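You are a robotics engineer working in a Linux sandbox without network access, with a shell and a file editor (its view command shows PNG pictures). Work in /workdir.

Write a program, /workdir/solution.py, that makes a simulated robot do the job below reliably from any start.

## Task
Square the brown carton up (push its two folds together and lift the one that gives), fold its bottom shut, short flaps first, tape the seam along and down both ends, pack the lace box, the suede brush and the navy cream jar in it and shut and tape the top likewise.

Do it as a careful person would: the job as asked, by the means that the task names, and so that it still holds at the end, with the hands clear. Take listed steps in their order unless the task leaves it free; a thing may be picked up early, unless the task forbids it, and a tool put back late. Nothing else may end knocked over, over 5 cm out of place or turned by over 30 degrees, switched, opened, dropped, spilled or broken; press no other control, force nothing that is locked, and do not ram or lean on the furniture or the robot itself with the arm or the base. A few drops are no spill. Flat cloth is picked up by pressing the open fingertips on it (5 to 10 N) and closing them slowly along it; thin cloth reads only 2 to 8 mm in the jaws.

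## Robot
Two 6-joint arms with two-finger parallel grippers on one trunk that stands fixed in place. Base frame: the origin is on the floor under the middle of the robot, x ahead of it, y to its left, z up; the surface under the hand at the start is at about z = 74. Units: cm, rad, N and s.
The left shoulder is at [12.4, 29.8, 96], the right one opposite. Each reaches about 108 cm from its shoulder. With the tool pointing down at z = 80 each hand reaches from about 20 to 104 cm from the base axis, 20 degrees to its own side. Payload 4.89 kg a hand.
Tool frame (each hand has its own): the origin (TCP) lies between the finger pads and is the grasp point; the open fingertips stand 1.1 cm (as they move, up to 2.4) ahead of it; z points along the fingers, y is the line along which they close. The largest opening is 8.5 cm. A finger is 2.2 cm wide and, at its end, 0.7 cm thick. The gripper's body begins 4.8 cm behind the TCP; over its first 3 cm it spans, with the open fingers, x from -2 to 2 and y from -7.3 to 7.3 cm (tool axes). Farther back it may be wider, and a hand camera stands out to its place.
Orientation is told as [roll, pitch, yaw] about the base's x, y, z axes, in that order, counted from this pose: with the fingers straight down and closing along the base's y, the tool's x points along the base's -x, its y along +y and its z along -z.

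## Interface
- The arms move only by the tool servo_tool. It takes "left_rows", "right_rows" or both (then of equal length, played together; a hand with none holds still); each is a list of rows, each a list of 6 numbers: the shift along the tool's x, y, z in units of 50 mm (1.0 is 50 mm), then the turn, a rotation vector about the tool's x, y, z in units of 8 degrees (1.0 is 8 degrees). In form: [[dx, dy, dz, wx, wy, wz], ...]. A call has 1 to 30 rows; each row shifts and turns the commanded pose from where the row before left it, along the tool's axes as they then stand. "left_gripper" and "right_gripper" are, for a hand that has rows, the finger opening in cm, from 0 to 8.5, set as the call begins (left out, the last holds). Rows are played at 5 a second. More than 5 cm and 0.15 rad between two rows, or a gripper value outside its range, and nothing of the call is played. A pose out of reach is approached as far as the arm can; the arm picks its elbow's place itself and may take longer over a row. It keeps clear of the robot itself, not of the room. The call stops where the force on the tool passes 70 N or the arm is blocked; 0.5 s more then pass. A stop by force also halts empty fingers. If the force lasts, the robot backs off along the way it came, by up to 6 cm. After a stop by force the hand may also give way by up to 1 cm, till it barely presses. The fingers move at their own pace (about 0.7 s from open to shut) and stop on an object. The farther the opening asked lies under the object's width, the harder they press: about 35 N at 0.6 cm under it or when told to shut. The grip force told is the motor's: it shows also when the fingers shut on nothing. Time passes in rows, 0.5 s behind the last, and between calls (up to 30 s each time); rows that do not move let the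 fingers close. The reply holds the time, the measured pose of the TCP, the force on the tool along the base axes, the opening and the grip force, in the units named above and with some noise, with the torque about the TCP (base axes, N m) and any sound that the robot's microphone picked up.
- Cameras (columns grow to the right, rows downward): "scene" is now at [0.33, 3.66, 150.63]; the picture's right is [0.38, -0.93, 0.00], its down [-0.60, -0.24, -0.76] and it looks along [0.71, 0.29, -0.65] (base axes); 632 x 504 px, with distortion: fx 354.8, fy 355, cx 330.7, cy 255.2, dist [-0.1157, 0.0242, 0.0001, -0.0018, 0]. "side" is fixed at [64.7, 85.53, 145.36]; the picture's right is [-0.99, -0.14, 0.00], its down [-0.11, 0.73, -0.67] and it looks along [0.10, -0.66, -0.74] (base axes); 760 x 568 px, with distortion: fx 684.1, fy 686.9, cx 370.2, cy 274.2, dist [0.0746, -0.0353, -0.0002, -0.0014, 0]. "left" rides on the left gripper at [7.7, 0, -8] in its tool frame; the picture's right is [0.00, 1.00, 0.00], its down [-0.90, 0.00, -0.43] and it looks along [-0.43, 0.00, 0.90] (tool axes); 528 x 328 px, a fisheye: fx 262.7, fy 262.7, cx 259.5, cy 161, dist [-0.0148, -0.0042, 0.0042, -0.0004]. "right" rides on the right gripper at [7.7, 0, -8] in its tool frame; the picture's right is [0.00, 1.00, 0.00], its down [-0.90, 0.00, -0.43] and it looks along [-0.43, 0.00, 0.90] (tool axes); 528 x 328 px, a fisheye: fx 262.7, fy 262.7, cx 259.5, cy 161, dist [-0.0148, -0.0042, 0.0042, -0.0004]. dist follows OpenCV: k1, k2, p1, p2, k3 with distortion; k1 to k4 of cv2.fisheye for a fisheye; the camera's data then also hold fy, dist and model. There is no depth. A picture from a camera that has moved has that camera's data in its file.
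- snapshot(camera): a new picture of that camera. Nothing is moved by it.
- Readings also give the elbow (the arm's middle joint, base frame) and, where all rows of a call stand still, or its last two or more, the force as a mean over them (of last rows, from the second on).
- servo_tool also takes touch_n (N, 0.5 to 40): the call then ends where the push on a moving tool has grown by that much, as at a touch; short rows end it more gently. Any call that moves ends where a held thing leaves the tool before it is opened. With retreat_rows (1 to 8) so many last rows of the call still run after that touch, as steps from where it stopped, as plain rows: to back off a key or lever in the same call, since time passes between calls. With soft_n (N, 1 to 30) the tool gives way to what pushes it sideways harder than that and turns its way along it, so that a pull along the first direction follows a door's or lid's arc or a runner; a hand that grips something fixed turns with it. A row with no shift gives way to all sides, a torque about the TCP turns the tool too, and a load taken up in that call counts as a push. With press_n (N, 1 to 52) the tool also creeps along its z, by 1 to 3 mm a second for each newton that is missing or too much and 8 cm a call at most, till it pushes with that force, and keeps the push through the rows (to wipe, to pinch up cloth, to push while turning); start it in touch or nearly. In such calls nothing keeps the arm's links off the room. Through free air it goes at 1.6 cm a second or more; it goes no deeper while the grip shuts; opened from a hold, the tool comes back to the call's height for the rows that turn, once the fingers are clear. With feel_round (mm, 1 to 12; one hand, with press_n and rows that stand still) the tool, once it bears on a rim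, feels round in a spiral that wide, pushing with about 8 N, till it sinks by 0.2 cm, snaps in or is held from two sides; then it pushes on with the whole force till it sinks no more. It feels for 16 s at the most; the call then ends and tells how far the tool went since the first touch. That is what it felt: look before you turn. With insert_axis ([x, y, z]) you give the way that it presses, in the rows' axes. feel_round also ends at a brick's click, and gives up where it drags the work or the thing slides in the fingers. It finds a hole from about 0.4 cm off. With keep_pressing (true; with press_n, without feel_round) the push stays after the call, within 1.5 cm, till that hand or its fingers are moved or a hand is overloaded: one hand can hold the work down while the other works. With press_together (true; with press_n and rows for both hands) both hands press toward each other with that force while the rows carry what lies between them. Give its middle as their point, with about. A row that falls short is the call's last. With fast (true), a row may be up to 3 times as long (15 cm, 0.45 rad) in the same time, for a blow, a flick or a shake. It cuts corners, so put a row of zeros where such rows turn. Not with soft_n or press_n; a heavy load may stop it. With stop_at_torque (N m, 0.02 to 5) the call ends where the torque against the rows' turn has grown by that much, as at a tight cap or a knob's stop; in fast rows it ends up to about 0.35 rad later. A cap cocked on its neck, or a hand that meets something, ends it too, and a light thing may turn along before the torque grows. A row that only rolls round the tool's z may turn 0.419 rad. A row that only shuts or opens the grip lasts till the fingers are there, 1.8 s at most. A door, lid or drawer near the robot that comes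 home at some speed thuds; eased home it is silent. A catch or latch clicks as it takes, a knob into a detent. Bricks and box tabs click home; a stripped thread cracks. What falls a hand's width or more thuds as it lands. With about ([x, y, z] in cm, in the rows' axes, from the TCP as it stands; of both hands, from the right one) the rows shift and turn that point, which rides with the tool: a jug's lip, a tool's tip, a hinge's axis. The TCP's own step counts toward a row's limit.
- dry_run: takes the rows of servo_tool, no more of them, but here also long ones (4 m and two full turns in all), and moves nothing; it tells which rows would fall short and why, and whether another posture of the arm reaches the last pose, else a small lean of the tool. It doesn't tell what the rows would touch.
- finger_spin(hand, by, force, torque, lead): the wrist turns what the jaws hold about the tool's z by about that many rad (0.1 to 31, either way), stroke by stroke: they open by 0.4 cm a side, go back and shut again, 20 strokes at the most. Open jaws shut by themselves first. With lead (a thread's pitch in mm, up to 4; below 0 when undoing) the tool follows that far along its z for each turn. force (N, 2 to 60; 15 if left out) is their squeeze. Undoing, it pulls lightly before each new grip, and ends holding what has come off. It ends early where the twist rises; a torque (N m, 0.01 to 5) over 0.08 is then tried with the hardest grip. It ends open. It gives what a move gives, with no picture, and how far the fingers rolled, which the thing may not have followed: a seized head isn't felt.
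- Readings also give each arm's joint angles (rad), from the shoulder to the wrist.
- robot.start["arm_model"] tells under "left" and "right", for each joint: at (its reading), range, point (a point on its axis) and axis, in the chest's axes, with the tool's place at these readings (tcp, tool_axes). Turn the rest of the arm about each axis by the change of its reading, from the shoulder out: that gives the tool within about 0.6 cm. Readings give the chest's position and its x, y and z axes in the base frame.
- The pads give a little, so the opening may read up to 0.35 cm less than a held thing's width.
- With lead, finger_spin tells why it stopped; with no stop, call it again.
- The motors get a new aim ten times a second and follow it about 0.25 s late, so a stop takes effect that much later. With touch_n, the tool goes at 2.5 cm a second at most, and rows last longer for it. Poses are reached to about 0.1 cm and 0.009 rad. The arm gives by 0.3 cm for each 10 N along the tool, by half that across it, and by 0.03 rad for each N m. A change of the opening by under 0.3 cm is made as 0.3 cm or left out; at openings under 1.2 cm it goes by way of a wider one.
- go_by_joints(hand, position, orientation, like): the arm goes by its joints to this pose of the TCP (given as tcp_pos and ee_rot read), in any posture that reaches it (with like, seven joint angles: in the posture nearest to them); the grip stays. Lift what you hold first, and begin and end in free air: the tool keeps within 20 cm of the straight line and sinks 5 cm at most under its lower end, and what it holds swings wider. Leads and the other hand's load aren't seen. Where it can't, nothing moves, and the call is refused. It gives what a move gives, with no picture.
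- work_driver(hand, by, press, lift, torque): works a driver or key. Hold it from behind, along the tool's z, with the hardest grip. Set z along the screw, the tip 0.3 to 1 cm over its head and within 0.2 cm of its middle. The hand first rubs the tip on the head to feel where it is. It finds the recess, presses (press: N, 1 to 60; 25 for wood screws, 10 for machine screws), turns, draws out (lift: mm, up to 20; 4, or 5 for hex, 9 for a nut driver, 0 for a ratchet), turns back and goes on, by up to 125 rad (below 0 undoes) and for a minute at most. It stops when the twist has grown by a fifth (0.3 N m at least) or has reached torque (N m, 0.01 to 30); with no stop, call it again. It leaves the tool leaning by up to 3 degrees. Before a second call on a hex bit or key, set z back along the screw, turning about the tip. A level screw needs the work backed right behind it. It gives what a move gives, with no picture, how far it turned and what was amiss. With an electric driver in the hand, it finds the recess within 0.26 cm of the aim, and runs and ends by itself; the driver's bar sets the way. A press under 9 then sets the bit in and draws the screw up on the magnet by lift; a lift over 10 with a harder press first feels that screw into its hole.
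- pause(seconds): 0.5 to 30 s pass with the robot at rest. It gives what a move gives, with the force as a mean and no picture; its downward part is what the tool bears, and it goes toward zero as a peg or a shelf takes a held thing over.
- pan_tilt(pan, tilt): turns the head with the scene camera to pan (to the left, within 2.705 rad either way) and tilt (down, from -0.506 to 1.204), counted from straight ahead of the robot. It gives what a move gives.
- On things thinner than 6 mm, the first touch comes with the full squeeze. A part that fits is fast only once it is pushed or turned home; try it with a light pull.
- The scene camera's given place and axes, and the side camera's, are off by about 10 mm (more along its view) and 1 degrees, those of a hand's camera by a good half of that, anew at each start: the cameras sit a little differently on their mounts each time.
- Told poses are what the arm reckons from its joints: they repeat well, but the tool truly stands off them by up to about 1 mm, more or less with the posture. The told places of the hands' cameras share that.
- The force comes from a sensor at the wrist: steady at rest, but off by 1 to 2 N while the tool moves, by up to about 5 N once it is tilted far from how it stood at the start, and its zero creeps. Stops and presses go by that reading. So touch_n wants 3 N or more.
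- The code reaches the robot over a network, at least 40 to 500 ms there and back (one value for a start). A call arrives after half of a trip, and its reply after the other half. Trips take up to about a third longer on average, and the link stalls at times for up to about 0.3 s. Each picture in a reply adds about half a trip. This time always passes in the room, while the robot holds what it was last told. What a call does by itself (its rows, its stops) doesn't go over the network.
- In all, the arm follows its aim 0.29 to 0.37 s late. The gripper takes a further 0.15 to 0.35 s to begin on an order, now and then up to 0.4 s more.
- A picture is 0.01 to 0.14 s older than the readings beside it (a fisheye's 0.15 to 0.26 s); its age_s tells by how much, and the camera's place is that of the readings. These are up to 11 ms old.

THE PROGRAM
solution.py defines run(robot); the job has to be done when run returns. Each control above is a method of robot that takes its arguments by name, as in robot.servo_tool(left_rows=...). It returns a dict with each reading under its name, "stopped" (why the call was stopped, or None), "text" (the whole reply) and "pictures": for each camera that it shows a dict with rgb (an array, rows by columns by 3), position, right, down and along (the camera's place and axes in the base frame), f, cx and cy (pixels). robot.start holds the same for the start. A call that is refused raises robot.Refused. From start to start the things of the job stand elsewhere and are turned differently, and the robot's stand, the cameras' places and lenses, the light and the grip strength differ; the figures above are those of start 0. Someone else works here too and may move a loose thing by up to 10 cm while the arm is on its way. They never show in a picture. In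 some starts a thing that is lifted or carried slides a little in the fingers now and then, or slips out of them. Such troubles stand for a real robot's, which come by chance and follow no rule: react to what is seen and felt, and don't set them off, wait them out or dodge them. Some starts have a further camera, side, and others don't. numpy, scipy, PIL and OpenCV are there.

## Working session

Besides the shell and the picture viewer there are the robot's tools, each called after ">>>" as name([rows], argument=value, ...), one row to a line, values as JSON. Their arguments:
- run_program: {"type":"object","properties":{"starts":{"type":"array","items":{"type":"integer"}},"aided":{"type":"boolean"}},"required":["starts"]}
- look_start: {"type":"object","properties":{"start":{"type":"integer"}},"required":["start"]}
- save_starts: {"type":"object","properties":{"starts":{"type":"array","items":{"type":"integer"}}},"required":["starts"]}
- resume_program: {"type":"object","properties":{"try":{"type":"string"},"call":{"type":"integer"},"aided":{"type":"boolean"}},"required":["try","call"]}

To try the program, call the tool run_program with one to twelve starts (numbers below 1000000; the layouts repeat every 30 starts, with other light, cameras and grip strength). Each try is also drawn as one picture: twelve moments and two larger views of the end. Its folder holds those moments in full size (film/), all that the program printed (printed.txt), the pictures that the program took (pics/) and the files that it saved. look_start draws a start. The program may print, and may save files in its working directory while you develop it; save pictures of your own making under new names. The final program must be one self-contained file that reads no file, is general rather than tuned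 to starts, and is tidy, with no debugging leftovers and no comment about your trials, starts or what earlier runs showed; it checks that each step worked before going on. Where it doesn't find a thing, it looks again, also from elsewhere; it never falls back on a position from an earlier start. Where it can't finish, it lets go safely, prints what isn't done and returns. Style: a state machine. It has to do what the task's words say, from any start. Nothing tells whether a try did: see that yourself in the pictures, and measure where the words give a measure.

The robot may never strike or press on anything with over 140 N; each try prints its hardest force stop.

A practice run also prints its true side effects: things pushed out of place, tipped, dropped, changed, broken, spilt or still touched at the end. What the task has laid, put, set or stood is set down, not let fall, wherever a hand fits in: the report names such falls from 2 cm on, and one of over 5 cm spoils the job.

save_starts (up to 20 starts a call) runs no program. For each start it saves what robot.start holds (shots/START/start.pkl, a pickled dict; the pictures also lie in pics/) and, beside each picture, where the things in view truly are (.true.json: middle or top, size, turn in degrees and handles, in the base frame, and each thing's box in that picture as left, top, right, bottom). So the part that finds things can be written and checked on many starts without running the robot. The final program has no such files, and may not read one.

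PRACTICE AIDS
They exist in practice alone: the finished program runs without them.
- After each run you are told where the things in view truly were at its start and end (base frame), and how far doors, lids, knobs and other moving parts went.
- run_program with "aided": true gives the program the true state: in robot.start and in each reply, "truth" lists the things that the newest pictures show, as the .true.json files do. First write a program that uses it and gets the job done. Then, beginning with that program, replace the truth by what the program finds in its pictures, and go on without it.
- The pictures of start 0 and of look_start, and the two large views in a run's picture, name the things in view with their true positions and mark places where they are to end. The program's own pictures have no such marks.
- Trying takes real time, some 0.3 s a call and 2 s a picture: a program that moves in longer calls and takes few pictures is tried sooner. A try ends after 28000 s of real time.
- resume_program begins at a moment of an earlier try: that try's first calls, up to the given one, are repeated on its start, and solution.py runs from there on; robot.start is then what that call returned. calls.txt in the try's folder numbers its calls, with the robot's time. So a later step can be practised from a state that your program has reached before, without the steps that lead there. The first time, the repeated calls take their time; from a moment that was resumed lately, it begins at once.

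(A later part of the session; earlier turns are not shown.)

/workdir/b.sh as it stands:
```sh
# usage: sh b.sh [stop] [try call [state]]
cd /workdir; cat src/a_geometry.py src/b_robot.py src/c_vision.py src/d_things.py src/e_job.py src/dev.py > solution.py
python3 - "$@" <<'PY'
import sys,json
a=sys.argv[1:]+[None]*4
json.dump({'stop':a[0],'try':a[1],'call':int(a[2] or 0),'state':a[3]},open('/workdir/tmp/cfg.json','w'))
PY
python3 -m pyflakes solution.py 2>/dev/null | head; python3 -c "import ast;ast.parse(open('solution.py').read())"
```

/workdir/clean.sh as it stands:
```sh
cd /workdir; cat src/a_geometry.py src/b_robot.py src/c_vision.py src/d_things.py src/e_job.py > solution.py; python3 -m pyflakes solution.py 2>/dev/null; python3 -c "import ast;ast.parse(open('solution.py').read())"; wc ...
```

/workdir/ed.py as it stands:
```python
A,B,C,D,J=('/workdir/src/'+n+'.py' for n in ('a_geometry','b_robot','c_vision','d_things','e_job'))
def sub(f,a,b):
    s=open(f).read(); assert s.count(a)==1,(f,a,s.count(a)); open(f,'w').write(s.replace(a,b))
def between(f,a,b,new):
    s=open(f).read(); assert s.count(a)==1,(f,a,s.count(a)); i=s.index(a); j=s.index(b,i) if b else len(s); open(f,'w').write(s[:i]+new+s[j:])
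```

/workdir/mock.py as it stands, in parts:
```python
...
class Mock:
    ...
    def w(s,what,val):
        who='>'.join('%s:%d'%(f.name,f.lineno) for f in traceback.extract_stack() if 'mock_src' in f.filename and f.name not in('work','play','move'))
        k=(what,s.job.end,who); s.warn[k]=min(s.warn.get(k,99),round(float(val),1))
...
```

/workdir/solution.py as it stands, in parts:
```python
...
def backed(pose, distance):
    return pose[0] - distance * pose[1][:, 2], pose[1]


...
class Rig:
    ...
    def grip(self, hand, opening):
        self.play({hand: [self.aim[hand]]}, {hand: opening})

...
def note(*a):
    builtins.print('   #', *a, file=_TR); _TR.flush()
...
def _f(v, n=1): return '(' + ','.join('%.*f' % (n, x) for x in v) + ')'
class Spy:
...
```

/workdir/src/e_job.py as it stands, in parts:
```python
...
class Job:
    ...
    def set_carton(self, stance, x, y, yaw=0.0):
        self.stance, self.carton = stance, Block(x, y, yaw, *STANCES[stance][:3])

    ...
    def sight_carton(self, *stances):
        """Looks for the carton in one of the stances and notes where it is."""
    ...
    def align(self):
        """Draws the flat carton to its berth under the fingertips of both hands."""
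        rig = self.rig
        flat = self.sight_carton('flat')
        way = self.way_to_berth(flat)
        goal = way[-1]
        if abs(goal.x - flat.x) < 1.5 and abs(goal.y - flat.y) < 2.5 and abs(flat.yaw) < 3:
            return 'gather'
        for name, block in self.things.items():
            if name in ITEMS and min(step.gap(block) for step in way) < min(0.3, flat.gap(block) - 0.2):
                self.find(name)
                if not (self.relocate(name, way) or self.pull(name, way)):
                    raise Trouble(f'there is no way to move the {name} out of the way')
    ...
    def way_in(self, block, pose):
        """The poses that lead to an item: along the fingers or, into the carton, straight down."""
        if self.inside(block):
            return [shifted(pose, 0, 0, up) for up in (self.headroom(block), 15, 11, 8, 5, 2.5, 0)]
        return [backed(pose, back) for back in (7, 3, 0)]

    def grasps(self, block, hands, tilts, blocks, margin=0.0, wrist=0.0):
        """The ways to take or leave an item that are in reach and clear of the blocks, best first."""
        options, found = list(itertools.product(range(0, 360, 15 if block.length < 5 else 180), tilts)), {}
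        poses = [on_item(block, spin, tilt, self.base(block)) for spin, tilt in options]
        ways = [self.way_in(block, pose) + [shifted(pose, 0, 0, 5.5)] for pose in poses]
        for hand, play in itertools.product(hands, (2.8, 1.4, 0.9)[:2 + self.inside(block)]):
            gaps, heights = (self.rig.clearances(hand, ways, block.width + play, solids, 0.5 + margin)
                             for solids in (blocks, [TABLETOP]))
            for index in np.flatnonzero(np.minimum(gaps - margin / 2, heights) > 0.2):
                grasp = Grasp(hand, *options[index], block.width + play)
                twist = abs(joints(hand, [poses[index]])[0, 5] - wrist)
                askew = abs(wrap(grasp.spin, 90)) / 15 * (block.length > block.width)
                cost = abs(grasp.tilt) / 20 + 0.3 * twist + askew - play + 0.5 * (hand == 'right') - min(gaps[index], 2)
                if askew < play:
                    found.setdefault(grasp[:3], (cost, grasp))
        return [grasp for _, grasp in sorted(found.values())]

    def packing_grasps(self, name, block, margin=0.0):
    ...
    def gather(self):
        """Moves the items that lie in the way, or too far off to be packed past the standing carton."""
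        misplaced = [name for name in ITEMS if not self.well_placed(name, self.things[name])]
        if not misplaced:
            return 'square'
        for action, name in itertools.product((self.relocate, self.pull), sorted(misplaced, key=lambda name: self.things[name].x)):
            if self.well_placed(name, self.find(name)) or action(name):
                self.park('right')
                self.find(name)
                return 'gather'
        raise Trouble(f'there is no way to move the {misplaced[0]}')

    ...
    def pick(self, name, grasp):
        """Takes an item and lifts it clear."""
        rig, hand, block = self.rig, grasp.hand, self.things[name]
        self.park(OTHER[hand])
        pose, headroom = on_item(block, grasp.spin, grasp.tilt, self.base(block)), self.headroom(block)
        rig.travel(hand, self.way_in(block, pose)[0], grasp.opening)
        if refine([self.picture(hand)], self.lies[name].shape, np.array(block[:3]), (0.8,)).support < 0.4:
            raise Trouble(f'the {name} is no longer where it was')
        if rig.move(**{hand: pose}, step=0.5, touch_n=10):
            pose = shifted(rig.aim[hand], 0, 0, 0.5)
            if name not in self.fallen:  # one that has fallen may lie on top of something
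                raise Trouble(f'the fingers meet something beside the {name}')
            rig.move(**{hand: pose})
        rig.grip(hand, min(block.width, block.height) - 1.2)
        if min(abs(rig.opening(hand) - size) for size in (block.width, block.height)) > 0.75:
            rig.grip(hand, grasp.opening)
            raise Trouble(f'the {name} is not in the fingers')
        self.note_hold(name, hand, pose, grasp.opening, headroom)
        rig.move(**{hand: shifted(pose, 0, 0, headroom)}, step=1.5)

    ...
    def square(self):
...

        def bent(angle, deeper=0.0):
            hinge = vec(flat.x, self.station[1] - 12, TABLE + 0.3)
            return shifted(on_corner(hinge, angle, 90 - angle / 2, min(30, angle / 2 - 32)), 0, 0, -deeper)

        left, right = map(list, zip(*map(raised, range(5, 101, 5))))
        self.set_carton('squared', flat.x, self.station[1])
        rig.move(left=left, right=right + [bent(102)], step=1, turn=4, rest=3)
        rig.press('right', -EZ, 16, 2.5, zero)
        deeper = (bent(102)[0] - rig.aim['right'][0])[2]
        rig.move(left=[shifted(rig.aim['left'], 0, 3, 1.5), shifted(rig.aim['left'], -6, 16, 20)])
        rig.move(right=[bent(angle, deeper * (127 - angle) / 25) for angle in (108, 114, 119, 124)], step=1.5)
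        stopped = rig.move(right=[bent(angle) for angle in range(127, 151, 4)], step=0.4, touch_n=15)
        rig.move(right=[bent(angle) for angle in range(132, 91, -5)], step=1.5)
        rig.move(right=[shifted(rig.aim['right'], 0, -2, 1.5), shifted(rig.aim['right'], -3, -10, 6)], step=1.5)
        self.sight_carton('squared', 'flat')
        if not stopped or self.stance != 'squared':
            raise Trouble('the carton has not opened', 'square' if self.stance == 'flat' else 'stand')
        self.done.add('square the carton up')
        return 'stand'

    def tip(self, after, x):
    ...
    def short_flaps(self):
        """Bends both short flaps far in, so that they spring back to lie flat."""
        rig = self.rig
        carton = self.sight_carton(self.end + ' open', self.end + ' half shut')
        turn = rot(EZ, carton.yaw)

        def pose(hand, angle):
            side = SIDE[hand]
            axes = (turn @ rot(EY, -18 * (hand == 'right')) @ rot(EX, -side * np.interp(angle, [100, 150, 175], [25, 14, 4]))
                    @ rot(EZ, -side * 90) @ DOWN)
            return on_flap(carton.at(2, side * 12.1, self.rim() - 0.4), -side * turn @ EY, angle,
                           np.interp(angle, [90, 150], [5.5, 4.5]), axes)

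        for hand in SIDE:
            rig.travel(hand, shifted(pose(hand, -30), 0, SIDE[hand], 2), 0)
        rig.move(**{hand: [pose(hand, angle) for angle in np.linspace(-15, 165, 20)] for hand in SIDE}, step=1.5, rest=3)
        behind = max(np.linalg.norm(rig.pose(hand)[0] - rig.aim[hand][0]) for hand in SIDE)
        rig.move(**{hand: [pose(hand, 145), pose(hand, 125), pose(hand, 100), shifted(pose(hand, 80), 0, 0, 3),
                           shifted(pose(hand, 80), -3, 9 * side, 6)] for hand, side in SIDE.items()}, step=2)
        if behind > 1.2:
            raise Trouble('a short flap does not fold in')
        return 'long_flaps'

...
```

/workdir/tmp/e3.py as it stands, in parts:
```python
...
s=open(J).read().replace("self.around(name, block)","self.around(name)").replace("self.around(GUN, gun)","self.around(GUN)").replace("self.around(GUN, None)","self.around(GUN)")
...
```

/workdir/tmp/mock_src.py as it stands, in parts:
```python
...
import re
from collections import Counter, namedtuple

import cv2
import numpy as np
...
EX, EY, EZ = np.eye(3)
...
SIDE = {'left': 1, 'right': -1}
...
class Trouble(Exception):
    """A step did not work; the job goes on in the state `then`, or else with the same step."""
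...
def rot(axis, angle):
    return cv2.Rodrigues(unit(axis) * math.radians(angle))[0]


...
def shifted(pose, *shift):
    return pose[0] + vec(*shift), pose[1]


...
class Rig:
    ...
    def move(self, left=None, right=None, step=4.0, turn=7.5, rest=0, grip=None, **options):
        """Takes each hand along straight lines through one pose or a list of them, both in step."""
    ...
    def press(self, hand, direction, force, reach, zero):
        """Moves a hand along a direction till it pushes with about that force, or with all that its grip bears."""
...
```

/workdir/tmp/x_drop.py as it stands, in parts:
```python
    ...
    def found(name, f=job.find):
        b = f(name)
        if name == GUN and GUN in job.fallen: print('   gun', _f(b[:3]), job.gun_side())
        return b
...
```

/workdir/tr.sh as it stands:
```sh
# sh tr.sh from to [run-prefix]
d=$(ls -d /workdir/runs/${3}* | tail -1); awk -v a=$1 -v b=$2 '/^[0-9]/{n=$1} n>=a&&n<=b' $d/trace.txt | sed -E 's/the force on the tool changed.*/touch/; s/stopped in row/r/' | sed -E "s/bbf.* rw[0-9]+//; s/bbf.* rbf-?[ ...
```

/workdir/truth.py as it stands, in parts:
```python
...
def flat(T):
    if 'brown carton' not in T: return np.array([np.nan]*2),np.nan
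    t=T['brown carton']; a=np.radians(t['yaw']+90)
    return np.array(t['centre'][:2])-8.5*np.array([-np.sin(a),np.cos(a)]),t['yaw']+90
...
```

```bash
cd /workdir && cat > tmp/e1104.py <<'EOF'
from ed import *
sub(A, "from collections import Counter, namedtuple\n", "from collections import Counter, namedtuple\nfrom contextlib import suppress\n")
sub(J, """        flat = self.sight_carton('flat')
        if abs(flat.x - self.edge - 4.5) > 2 or abs(flat.yaw) > 4:""", """        flat = self.sight_carton(*dict.fromkeys((self.stance, 'flat')))
        if self.stance == 'squared':
            self.done.add('square the carton up')
            return 'stand'
        if abs(flat.x - self.edge - 4.5) > 2 or abs(flat.yaw) > 4:""")
sub(J, """        rig.press('right', -EZ, 16, 2.5, zero)
""", """        with suppress(Trouble):  # walls that give way under the hand only bend further, as they are meant to
            rig.press('right', -EZ, 16, 1.4, zero)
""")
sub(J, "        stopped = rig.move(right=[bent(angle) for angle in range(127, 151, 4)]", "        rig.move(right=[bent(angle) for angle in range(127, 151, 4)]")
sub(J, """        self.sight_carton('squared', 'flat')
        if not stopped or self.stance != 'squared':
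            raise Trouble('the carton has not opened', 'square' if self.stance == 'flat' else 'stand')
        self.done.add('square the carton up')
        return 'stand'
""", """        return 'square'
""")
sub(J, """        carton = self.sight_carton(self.end + ' open', self.end + ' half shut')
        turn = rot(EZ, carton.yaw)
""", """        carton = self.sight_carton(*(f'{self.end} {flaps}' for flaps in ('open', 'half shut', 'shut')))
        turn = rot(EZ, carton.yaw)
        self.set_carton(self.end + ' half shut', *carton[:3])
""")
sub(J, """for hand in SIDE)
        rig.move(**{hand: [pose(hand, 145)""", """for hand in SIDE)
        for hand, side in SIDE.items():  # the carton may have slid: each flap is drawn on till it resists
            rig.move(**{hand: shifted(rig.aim[hand], *(1.2 * side * turn @ EY))}, step=0.15, touch_n=4)
        rig.move(**{hand: [pose(hand, 145)""")
sub(J, """        options, found = list(itertools.product(range(0, 360, 15 if block.length < 5 else 180), tilts)), {}
""", """        options, found = list(itertools.product(range(0, 360, 15 if block.length < 5 else 180), tilts)), []
""")
sub(J, """                cost = abs(grasp.tilt) / 20 + 0.3 * twist + askew - play + 0.5 * (hand == 'right') - min(gaps[index], 2)
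                if askew < play:
                    found.setdefault(grasp[:3], (cost, grasp))
        return [grasp for _, grasp in sorted(found.values())]
""", """                room = min(play, 2 * gaps[index]) + min(gaps[index], 2)
                if askew < play:
                    found.append((abs(grasp.tilt) / 20 + 0.3 * twist + askew + 0.5 * (hand == 'right') - room, grasp))
        return [grasp for _, grasp in sorted(found)]
""")
sub(J, """        if rig.move(**{hand: pose}, step=0.5, touch_n=10):
            pose = shifted(rig.aim[hand], 0, 0, 0.5)
""", """        for opening in (grasp.opening, block.width + 0.9):
            rig.move(**{hand: self.way_in(block, pose)[-3]}, step=1.5, grip={hand: opening})
            if not rig.move(**{hand: pose}, step=0.5, touch_n=10):
                break
        else:
            pose = shifted(rig.aim[hand], 0, 0, 0.5)
""")
EOF
PYTHONPATH=. python3 tmp/e1104.py && sh clean.sh && grep -n "def pick" -A32 src/e_job.py
```

```text
 1733 11164 91748 solution.py
366:    def pick(self, name, grasp):
367-        """Takes an item and lifts it clear."""
368-        rig, hand, block = self.rig, grasp.hand, self.things[name]
369-        self.park(OTHER[hand])
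370-        pose, headroom = on_item(block, grasp.spin, grasp.tilt, self.base(block)), self.headroom(block)
371-        rig.travel(hand, self.way_in(block, pose)[0], grasp.opening)
372-        if refine([self.picture(hand)], self.lies[name].shape, np.array(block[:3]), (0.8,)).support < 0.4:
373-            raise Trouble(f'the {name} is no longer where it was')
374-        for opening in (grasp.opening, block.width + 0.9):
375-            rig.move(**{hand: self.way_in(block, pose)[-3]}, step=1.5, grip={hand: opening})
376-            if not rig.move(**{hand: pose}, step=0.5, touch_n=10):
377-                break
378-        else:
379-            pose = shifted(rig.aim[hand], 0, 0, 0.5)
380-            if name not in self.fallen:  # one that has fallen may lie on top of something
381-                raise Trouble(f'the fingers meet something beside the {name}')
382-            rig.move(**{hand: pose})
383-        rig.grip(hand, min(block.width, block.height) - 1.2)
384-        if min(abs(rig.opening(hand) - size) for size in (block.width, block.height)) > 0.75:
385-            rig.grip(hand, grasp.opening)
386-            raise Trouble(f'the {name} is not in the fingers')
387-        self.note_hold(name, hand, pose, grasp.opening, headroom)
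388-        rig.move(**{hand: shifted(pose, 0, 0, headroom)}, step=1.5)
389-
390-    def note_hold(self, name, hand, pose, opening, headroom):
391-        block = self.things[name]
392-        if name == GUN:
393-            balls = GUN_BALLS * (1, self.gun_side(), 1, 1)
394-        else:
395-            balls = [(x * (block.length - block.width) / 2, 0, self.base(block) + block.height / 2,
396-                      max(block.width, block.height) / 2 + 0.2) for x in (-1, 0, 1)]
397-        balls = np.array([(*(block.at(*middle) - pose[0]) @ pose[1], radius) for *middle, radius in balls])
398-        self.rig.held[hand] = Hold(name, self.rig.opening(hand), balls, pose, opening, headroom)
```

```bash
cd /workdir && cat > tmp/e1105.py <<'EOF'
from ed import *
sub(J, """        for opening in (grasp.opening, block.width + 0.9):
            rig.move(**{hand: self.way_in(block, pose)[-3]}, step=1.5, grip={hand: opening})
            if not rig.move(**{hand: pose}, step=0.5, touch_n=10):
                break
        else:
""", """        blocked = rig.move(**{hand: pose}, step=0.5, touch_n=10)
        if blocked:  # perhaps by a neighbour, which narrower fingers pass
            rig.move(**{hand: backed(rig.aim[hand], 2)})
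            rig.grip(hand, block.width + 0.9)
            blocked = rig.move(**{hand: pose}, step=0.5, touch_n=10)
        if blocked:
""")
EOF
PYTHONPATH=. python3 tmp/e1105.py && sh clean.sh && (python3 mock.py 2,7 > tmp/mk1.txt 2>&1; grep -v "^   " tmp/mk1.txt | cut -c1-250); sh b.sh take_gun 056_start70 62
cat >> solution.py <<'EOF'
_ga = Spy.__getattr__
def _ga2(s, name):
    f = _ga(s, name)
    def call(**kw):
        r = f(**kw)
        if name == 'servo_tool' and s.state in ('square', 'short_flaps'):
            t = s.r.snapshot(camera='scene').get('truth') or []
            if isinstance(t, dict): t = t.get('things', t)
            note(*['%s=%.0f' % (''.join(w[0] for w in x['name'].split()[2:]), x['now']) for x in t if 'now' in x and x['name'].split()[-2:] in (['left', 'wall'], ['back', 'wall'], ['right', 'wall']) or 'now' in x and 'bottom' in x['name'] and s.state != 'square'], *[_f(x['centre']) for x in t if x['name'] == 'brown carton'])
        return r
    return call
Spy.__getattr__ = _ga2
EOF
```

```text
 1734 11175 91825 solution.py
2 E 63.7 st [74.2 27.7] ali ali rel(jar)[70.7 -2.   0. ][1s] rel(brush)[82.7  0.   0. ][0s] rel(box)-[0s] pul(box)[ 90.2   4.1 -88. ][3s] rel(box)[88.7 10.  90. ][1s] squ squ sta sho lon tak tap ret ins lay set pac pac pac pac sho lon tak tap ret ins
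7 E 68.7 st [79.2 22.4] ali ali rel(jar)[98.2 24.   0. ][1s] rel(brush)[75.7 -6.  60. ][1s] rel(box)-[0s] pul(box)[  95.4    7.5 -177. ][2s] rel(box)[93.7 38.  90. ][3s] squ squ sta sho lon tak tap ret ins lay set pac pac pac pac sho lon tak tap ret 
```

>>> resume_program(try="056_start70", call=62, aided=true)

```text
start 70: the program ran to its end; ended at 293 s after 80 calls; force stops 0; side effects: carton back bottom is still touched; carton front bottom is still touched; picture: runs/057_start70/film.png
truly, at the start (base frame, cm): brown carton middle [81.1, 35.4, 74.2], turned -105.0 degrees; lace box middle [93.4, 0.5, 75.4], turned 130.0 degrees; brown carton inside top [76.8, 36.6, 82.8], turned -105.0 degrees; suede brush middle [81.7, -1.8, 76.1], turned -157.0 degrees; navy cream jar middle [71.7, 2.8, 76.1], turned -104.0 degrees; brown carton left bottom flap middle [73.4, 41.2, 74.9], turned to 0.0 degrees (shut 90.0, open 0.0); brown carton front bottom flap middle [72.1, 37.9, 74.2], turned to 0.0 degrees (shut 90.0, open 0.0); brown carton right bottom flap middle [67.0, 18.0, 74.5], turned to -0.0 degrees (shut 90.0, open 0.0); brown carton left wall middle [82.0, 38.8, 74.9], turned to 2.0 degrees (shut 90.0, open 0.0); brown carton back bottom flap middle [67.5, 21.5, 75.2], turned to 0.0 degrees (shut 90.0, open 0.0); brown carton right wall middle [75.6, 15.6, 74.5], turned to 2.0 degrees (shut 90.0, open 0.0); brown carton back wall middle [76.6, 19.0, 75.2], turned to 178.0 degrees (shut 90.0, open 0.0); polishing cloth middle [86.1, -20.9, 76.1], its own corners [[80.2, -13.9, 74.2], [78.0, -23.5, 74.2], [93.2, -21.1, 74.2], [91.5, -9.6, 74.3]], 30% lying open
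truly, at the end (base frame, cm): brown carton middle [67.5, 27.2, 87.6], turned -84.0 degrees; lace box middle [88.7, 9.8, 75.3], turned 90.0 degrees; brown carton inside top [76.1, 28.2, 92.1], turned -84.0 degrees; suede brush middle [81.7, -1.8, 76.1], turned -157.0 degrees; navy cream jar middle [70.8, -0.1, 76.1], turned -119.0 degrees; brown carton front bottom flap middle [71.8, 27.7, 92.8], turned to 89.0 degrees (shut 90.0, open 0.0); brown carton back bottom flap middle [80.4, 29.3, 92.7], turned to 90.5 degrees (shut 90.0, open 0.0); brown carton right bottom flap middle [76.8, 20.6, 91.8], turned to 96.6 degrees (shut 90.0, open 0.0); brown carton left bottom flap middle [75.4, 36.4, 91.7], turned to 98.5 degrees (shut 90.0, open 0.0); brown carton back wall middle [84.7, 29.7, 87.6], turned to 87.9 degrees (shut 90.0, open 0.0); brown carton left wall middle [74.7, 40.6, 87.6], turned to 92.1 degrees (shut 90.0, open 0.0); brown carton right wall middle [77.4, 16.4, 87.6], turned to 92.1 degrees (shut 90.0, open 0.0); brown carton front top flap middle [67.4, 27.2, 78.3], turned to -1.2 degrees (shut 90.0, open 0.0); brown carton back top flap middle [84.4, 29.7, 78.3], turned to 2.9 degrees (shut 90.0, open 0.0); brown carton left top flap middle [74.7, 40.6, 78.6], turned to -0.0 degrees (shut 90.0, open 0.0); red tape gun middle [90.8, 61.3, 76.9], turned 4.0 degrees
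truly, parts that move: brown carton left bottom flap turns from 90 (shut) to 0 (open) degrees: 0 at the start, 0 to 167.1 on the way, 98.5 at the end; brown carton front bottom flap turns from 90 (shut) to 0 (open) degrees: 0 at the start, -0.3 to 89 on the way, 89 at the end; brown carton right bottom flap turns from 90 (shut) to 0 (open) degrees: -0 at the start, -0 to 162.8 on the way, 96.6 at the end; brown carton left wall turns from 90 (shut) to 0 (open) degrees: 2 at the start, 2 to 135 on the way, 92.1 at the end; brown carton back bottom flap turns from 90 (shut) to 0 (open) degrees: 0 at the start, -0.2 to 90.5 on the way, 90.5 at the end; brown carton right wall turns from 90 (shut) to 0 (open) degrees: 2 at the start, 2 to 135 on the way, 92.1 at the end; brown carton back wall turns from 90 (shut) to 0 (open) degrees: 178 at the start, 45 to 178 on the way, 87.9 at the end; brown carton back top flap turns from 90 (shut) to 0 (open) degrees: 0 at the start, 0 to 3.8 on the way, 2.9 at the end
```

```bash
cd /workdir && sed -E "s/bbf.* rw[0-9]+//; s/look:[0-9]+>picture:[0-9]+>picture:[0-9]+//;s/picture:[0-9]+>picture:[0-9]+//; s/(box|brush|jar)\([^ ]*//g; s/the force on the tool changed.*/touch/; s/^[0-9]+ t[0-9]+ //; s/call:[0-9]+//" runs/057_start70/trace.txt | awk '/^   #/{printf "%s", $0; next} {printf "\n%s", $0}' | sed -E 's/ o[0-9]\.[0-9]//g' | grep -v "travel" | cut -c1-200 | head -60
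```

```text
## [62 t145 cpu1] square flat (68.1,30.7,0.2) 
64 > PIC left   inside(63.6,38.9,82.8)-90/  
square:1217> 2 L(68.2,52.7,77.6) F(0.1,0.3,0.3) R(68.1,12.6,79.2) F(0.4,-0.1,0.3)    # rw=2 bw=178 lw=2 (68.0,38.9,74.2)
square:1219> 6 L(68.2,52.7,76.1) F(0.0,-0.3,0.4) R(68.1,12.6,77.7) F(0.2,0.6,0.4)    # rw=2 bw=178 lw=2 (68.0,38.9,74.2)
square:1221> 7 L(68.2,52.2,76.1) F(0.7,12.5,-0.5) R(68.2,13.7,77.7) F(0.2,-12.6,-0.1)    # rw=2 bw=178 lw=2 (68.0,39.1,74.2)
square:1238> 30 L(68.2,42.4,76.2) F(2.3,1.7,-0.9) R(68.1,14.9,93.3) F(0.5,-2.0,0.4)    # lw=79 bw=101 rw=79 (68.0,28.5,74.7)
square:1238> 19 L(68.2,41.4,76.2) F(1.4,2.3,-1.0) R(68.9,20.1,89.5) F(0.1,-2.3,5.0)    # lw=120 rw=120 bw=60 (68.4,24.2,75.0)
square:1240>press:274> 4 R(68.9,20.1,89.2) F(1.1,-3.1,6.2)    # lw=121 rw=121 bw=59 (68.4,24.2,75.0)
square:1240>press:274> 4 R(68.8,20.1,88.7) F(-0.1,-1.2,5.8)    # lw=126 rw=126 bw=54 (68.4,23.5,75.2)
square:1240>press:274> 4 R(68.8,20.1,88.3) F(0.1,-1.7,5.6)    # lw=129 rw=129 bw=51 (68.4,23.2,75.3)
square:1240>press:274> 4 R(68.9,20.0,88.0) F(0.3,-1.7,6.9) L(68.2,41.5,76.2) F(1.6,3.8,-1.8)    # lw=130 rw=130 bw=50 (68.4,23.2,75.4)
square:1242> 7 L(62.2,57.3,96.2) F(1.5,-1.7,-1.1)    # rw=124 bw=56 lw=124 (68.3,23.5,74.2)
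square:1243> 4 R(68.6,25.1,87.6) F(0.5,0.0,2.1)    # rw=127 bw=53 lw=127 (68.3,27.0,74.2)
square:1244> 17 R(68.7,28.0,86.5) F(-1.7,-0.4,2.9) STOP stopped in row 13 (right hand): touch   # rw=135 bw=45 lw=135 (68.4,28.0,74.2)
square:1245> 9 R(69.0,17.8,89.4) F(2.0,0.7,6.1)    # rw=98 bw=82 lw=98 (68.2,27.0,74.2)
square:1246> 9 R(65.9,7.8,95.3) F(0.7,0.1,0.4)    # rw=87 bw=93 lw=87 (68.2,27.0,74.2)
## [80 t194 cpu2] square squared (68.1,27.7,0.0) 
82 > PIC left   inside(63.7,26.9,82.8)-88/  
## [82 t197 cpu3] stand squared (68.3,26.1,2.4) 
84 > PIC left   inside(63.7,26.9,82.8)-88/  
stand:1290>tip:1265> 4 L(66.2,43.8,84.1) F(1.8,-2.2,-1.9) R(67.7,8.3,84.2) F(1.9,-0.2,1.2) 
stand:1290>tip:1272> 10 L(66.3,40.3,84.1) F(1.1,5.4,-2.2) R(67.5,11.8,84.2) F(3.6,-8.3,4.0) 
stand:1290>tip:1275> 4 L(66.3,40.3,84.1) F(1.4,7.1,-1.8) R(67.5,11.8,84.2) F(3.6,-10.2,4.2) 
stand:1290>tip:1280> 19 L(75.6,41.9,90.5) F(1.2,9.6,-0.9) R(75.7,13.4,90.6) F(0.3,-11.4,-0.9) 
stand:1290>tip:1281> 10 L(75.7,42.0,89.2) F(1.4,1.1,-0.9) R(75.6,13.4,89.0) F(0.4,-3.1,-1.3) STOP stopped in row 7 (left hand): touch
stand:1290>tip:1282> 7 L(75.6,47.0,91.2) F(1.3,-1.8,-0.6) R(75.7,8.3,91.1) F(-0.3,-0.4,-0.9) 
## [92 t224 cpu4] short_flaps bottom open (74.2,27.7,0.0) 
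94 > PIC left   inside(74.3,27.6,92.1)-90/  
short_flaps:1326> 24 L(76.5,37.5,90.8) F(1.6,-4.2,2.4) R(75.8,17.9,90.8) F(-0.2,3.5,3.8)    # rbf=159 lbf=160 rw=88 lw=88 bw=92 bbf=-0 fbf=-0 (65.6,28.1,87.6)
short_flaps:1329> 9 L(76.5,38.5,90.7) F(-0.2,-2.7,0.8) STOP stopped in row 9 (left hand): touch   # rbf=163 lbf=166 rw=89 lw=89 bw=91 bbf=-0 fbf=-0 (65.6,28.3,87.6)
short_flaps:1329> 8 R(75.7,17.8,90.8) F(-0.7,3.2,2.0) STOP stopped in row 7 (right hand): touch   # rbf=163 lbf=167 rw=91 lw=91 bw=89 bbf=-0 fbf=-0 (65.5,27.7,87.6)
short_flaps:1330> 11 L(73.5,44.4,101.8) F(1.1,-1.0,-0.8) R(72.9,10.8,101.9) F(-0.5,0.7,1.4)    # lbf=99 rbf=97 lw=90 rw=90 fbf=-0 bbf=-0 bw=90 (65.7,27.5,87.6)
## [100 t250 cpu5] long_flaps bottom half shut (74.5,27.7,0.0) 
103 > PIC left   inside(74.4,27.6,92.1)-89/  
long_flaps:1356> 8 L(86.3,30.2,101.0) F(1.6,-0.5,2.3) R(60.5,27.8,99.4) F(0.9,0.1,1.1) 
long_flaps:1358> 27 L(77.5,30.0,98.5) F(7.1,-2.0,2.9) R(69.0,28.0,97.6) F(-5.0,0.4,5.5) 
long_flaps:1361> 5 L(76.4,30.0,96.0) F(4.8,-1.2,3.6) R(70.2,27.9,95.5) F(-2.0,0.8,5.8) 
long_flaps:1362> 10 L(76.2,34.0,95.7) F(0.8,-3.2,2.1) R(74.8,28.4,95.6) F(1.0,0.1,4.5) 
hold_flaps:1372>press:274> 4 R(74.9,28.4,95.3) F(1.5,0.0,4.9) 
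hold_flaps:1372>press:274> 4 R(74.8,28.4,95.1) F(1.0,2.0,6.0) 
hold_flaps:1372>press:274> 4 R(74.8,28.4,94.9) F(0.7,1.2,7.1) 
hold_flaps:1372>press:274> 4 R(74.8,28.4,94.9) F(1.2,1.4,9.4) 
hold_flaps:1372>press:274> 4 R(74.8,28.4,94.8) F(1.3,1.2,11.8) 
long_flaps:1366> 5 L(74.1,46.0,103.5) F(2.0,-2.0,-0.9) R(74.8,28.4,94.8) F(1.2,1.2,11.3) 
long_flaps:1367>grip:255> 1 L(74.1,46.0,103.5) F(1.6,-1.9,-0.7) R(74.8,28.4,94.8) F(1.1,1.2,11.6) 
## [117 t293 cpu6] take_gun bottom shut (74.6,27.7,0.6) 
## [117 t293] end 
```

```bash
cd /workdir
sh b.sh lay_over; (echo "SEED, DROPS, ROWS, SPAN = 2, 3, None, (10, 110)"; cat tmp/x_drop.py; echo "MOST_TROUBLES = 6") >> solution.py
```

```text
(no output)
```

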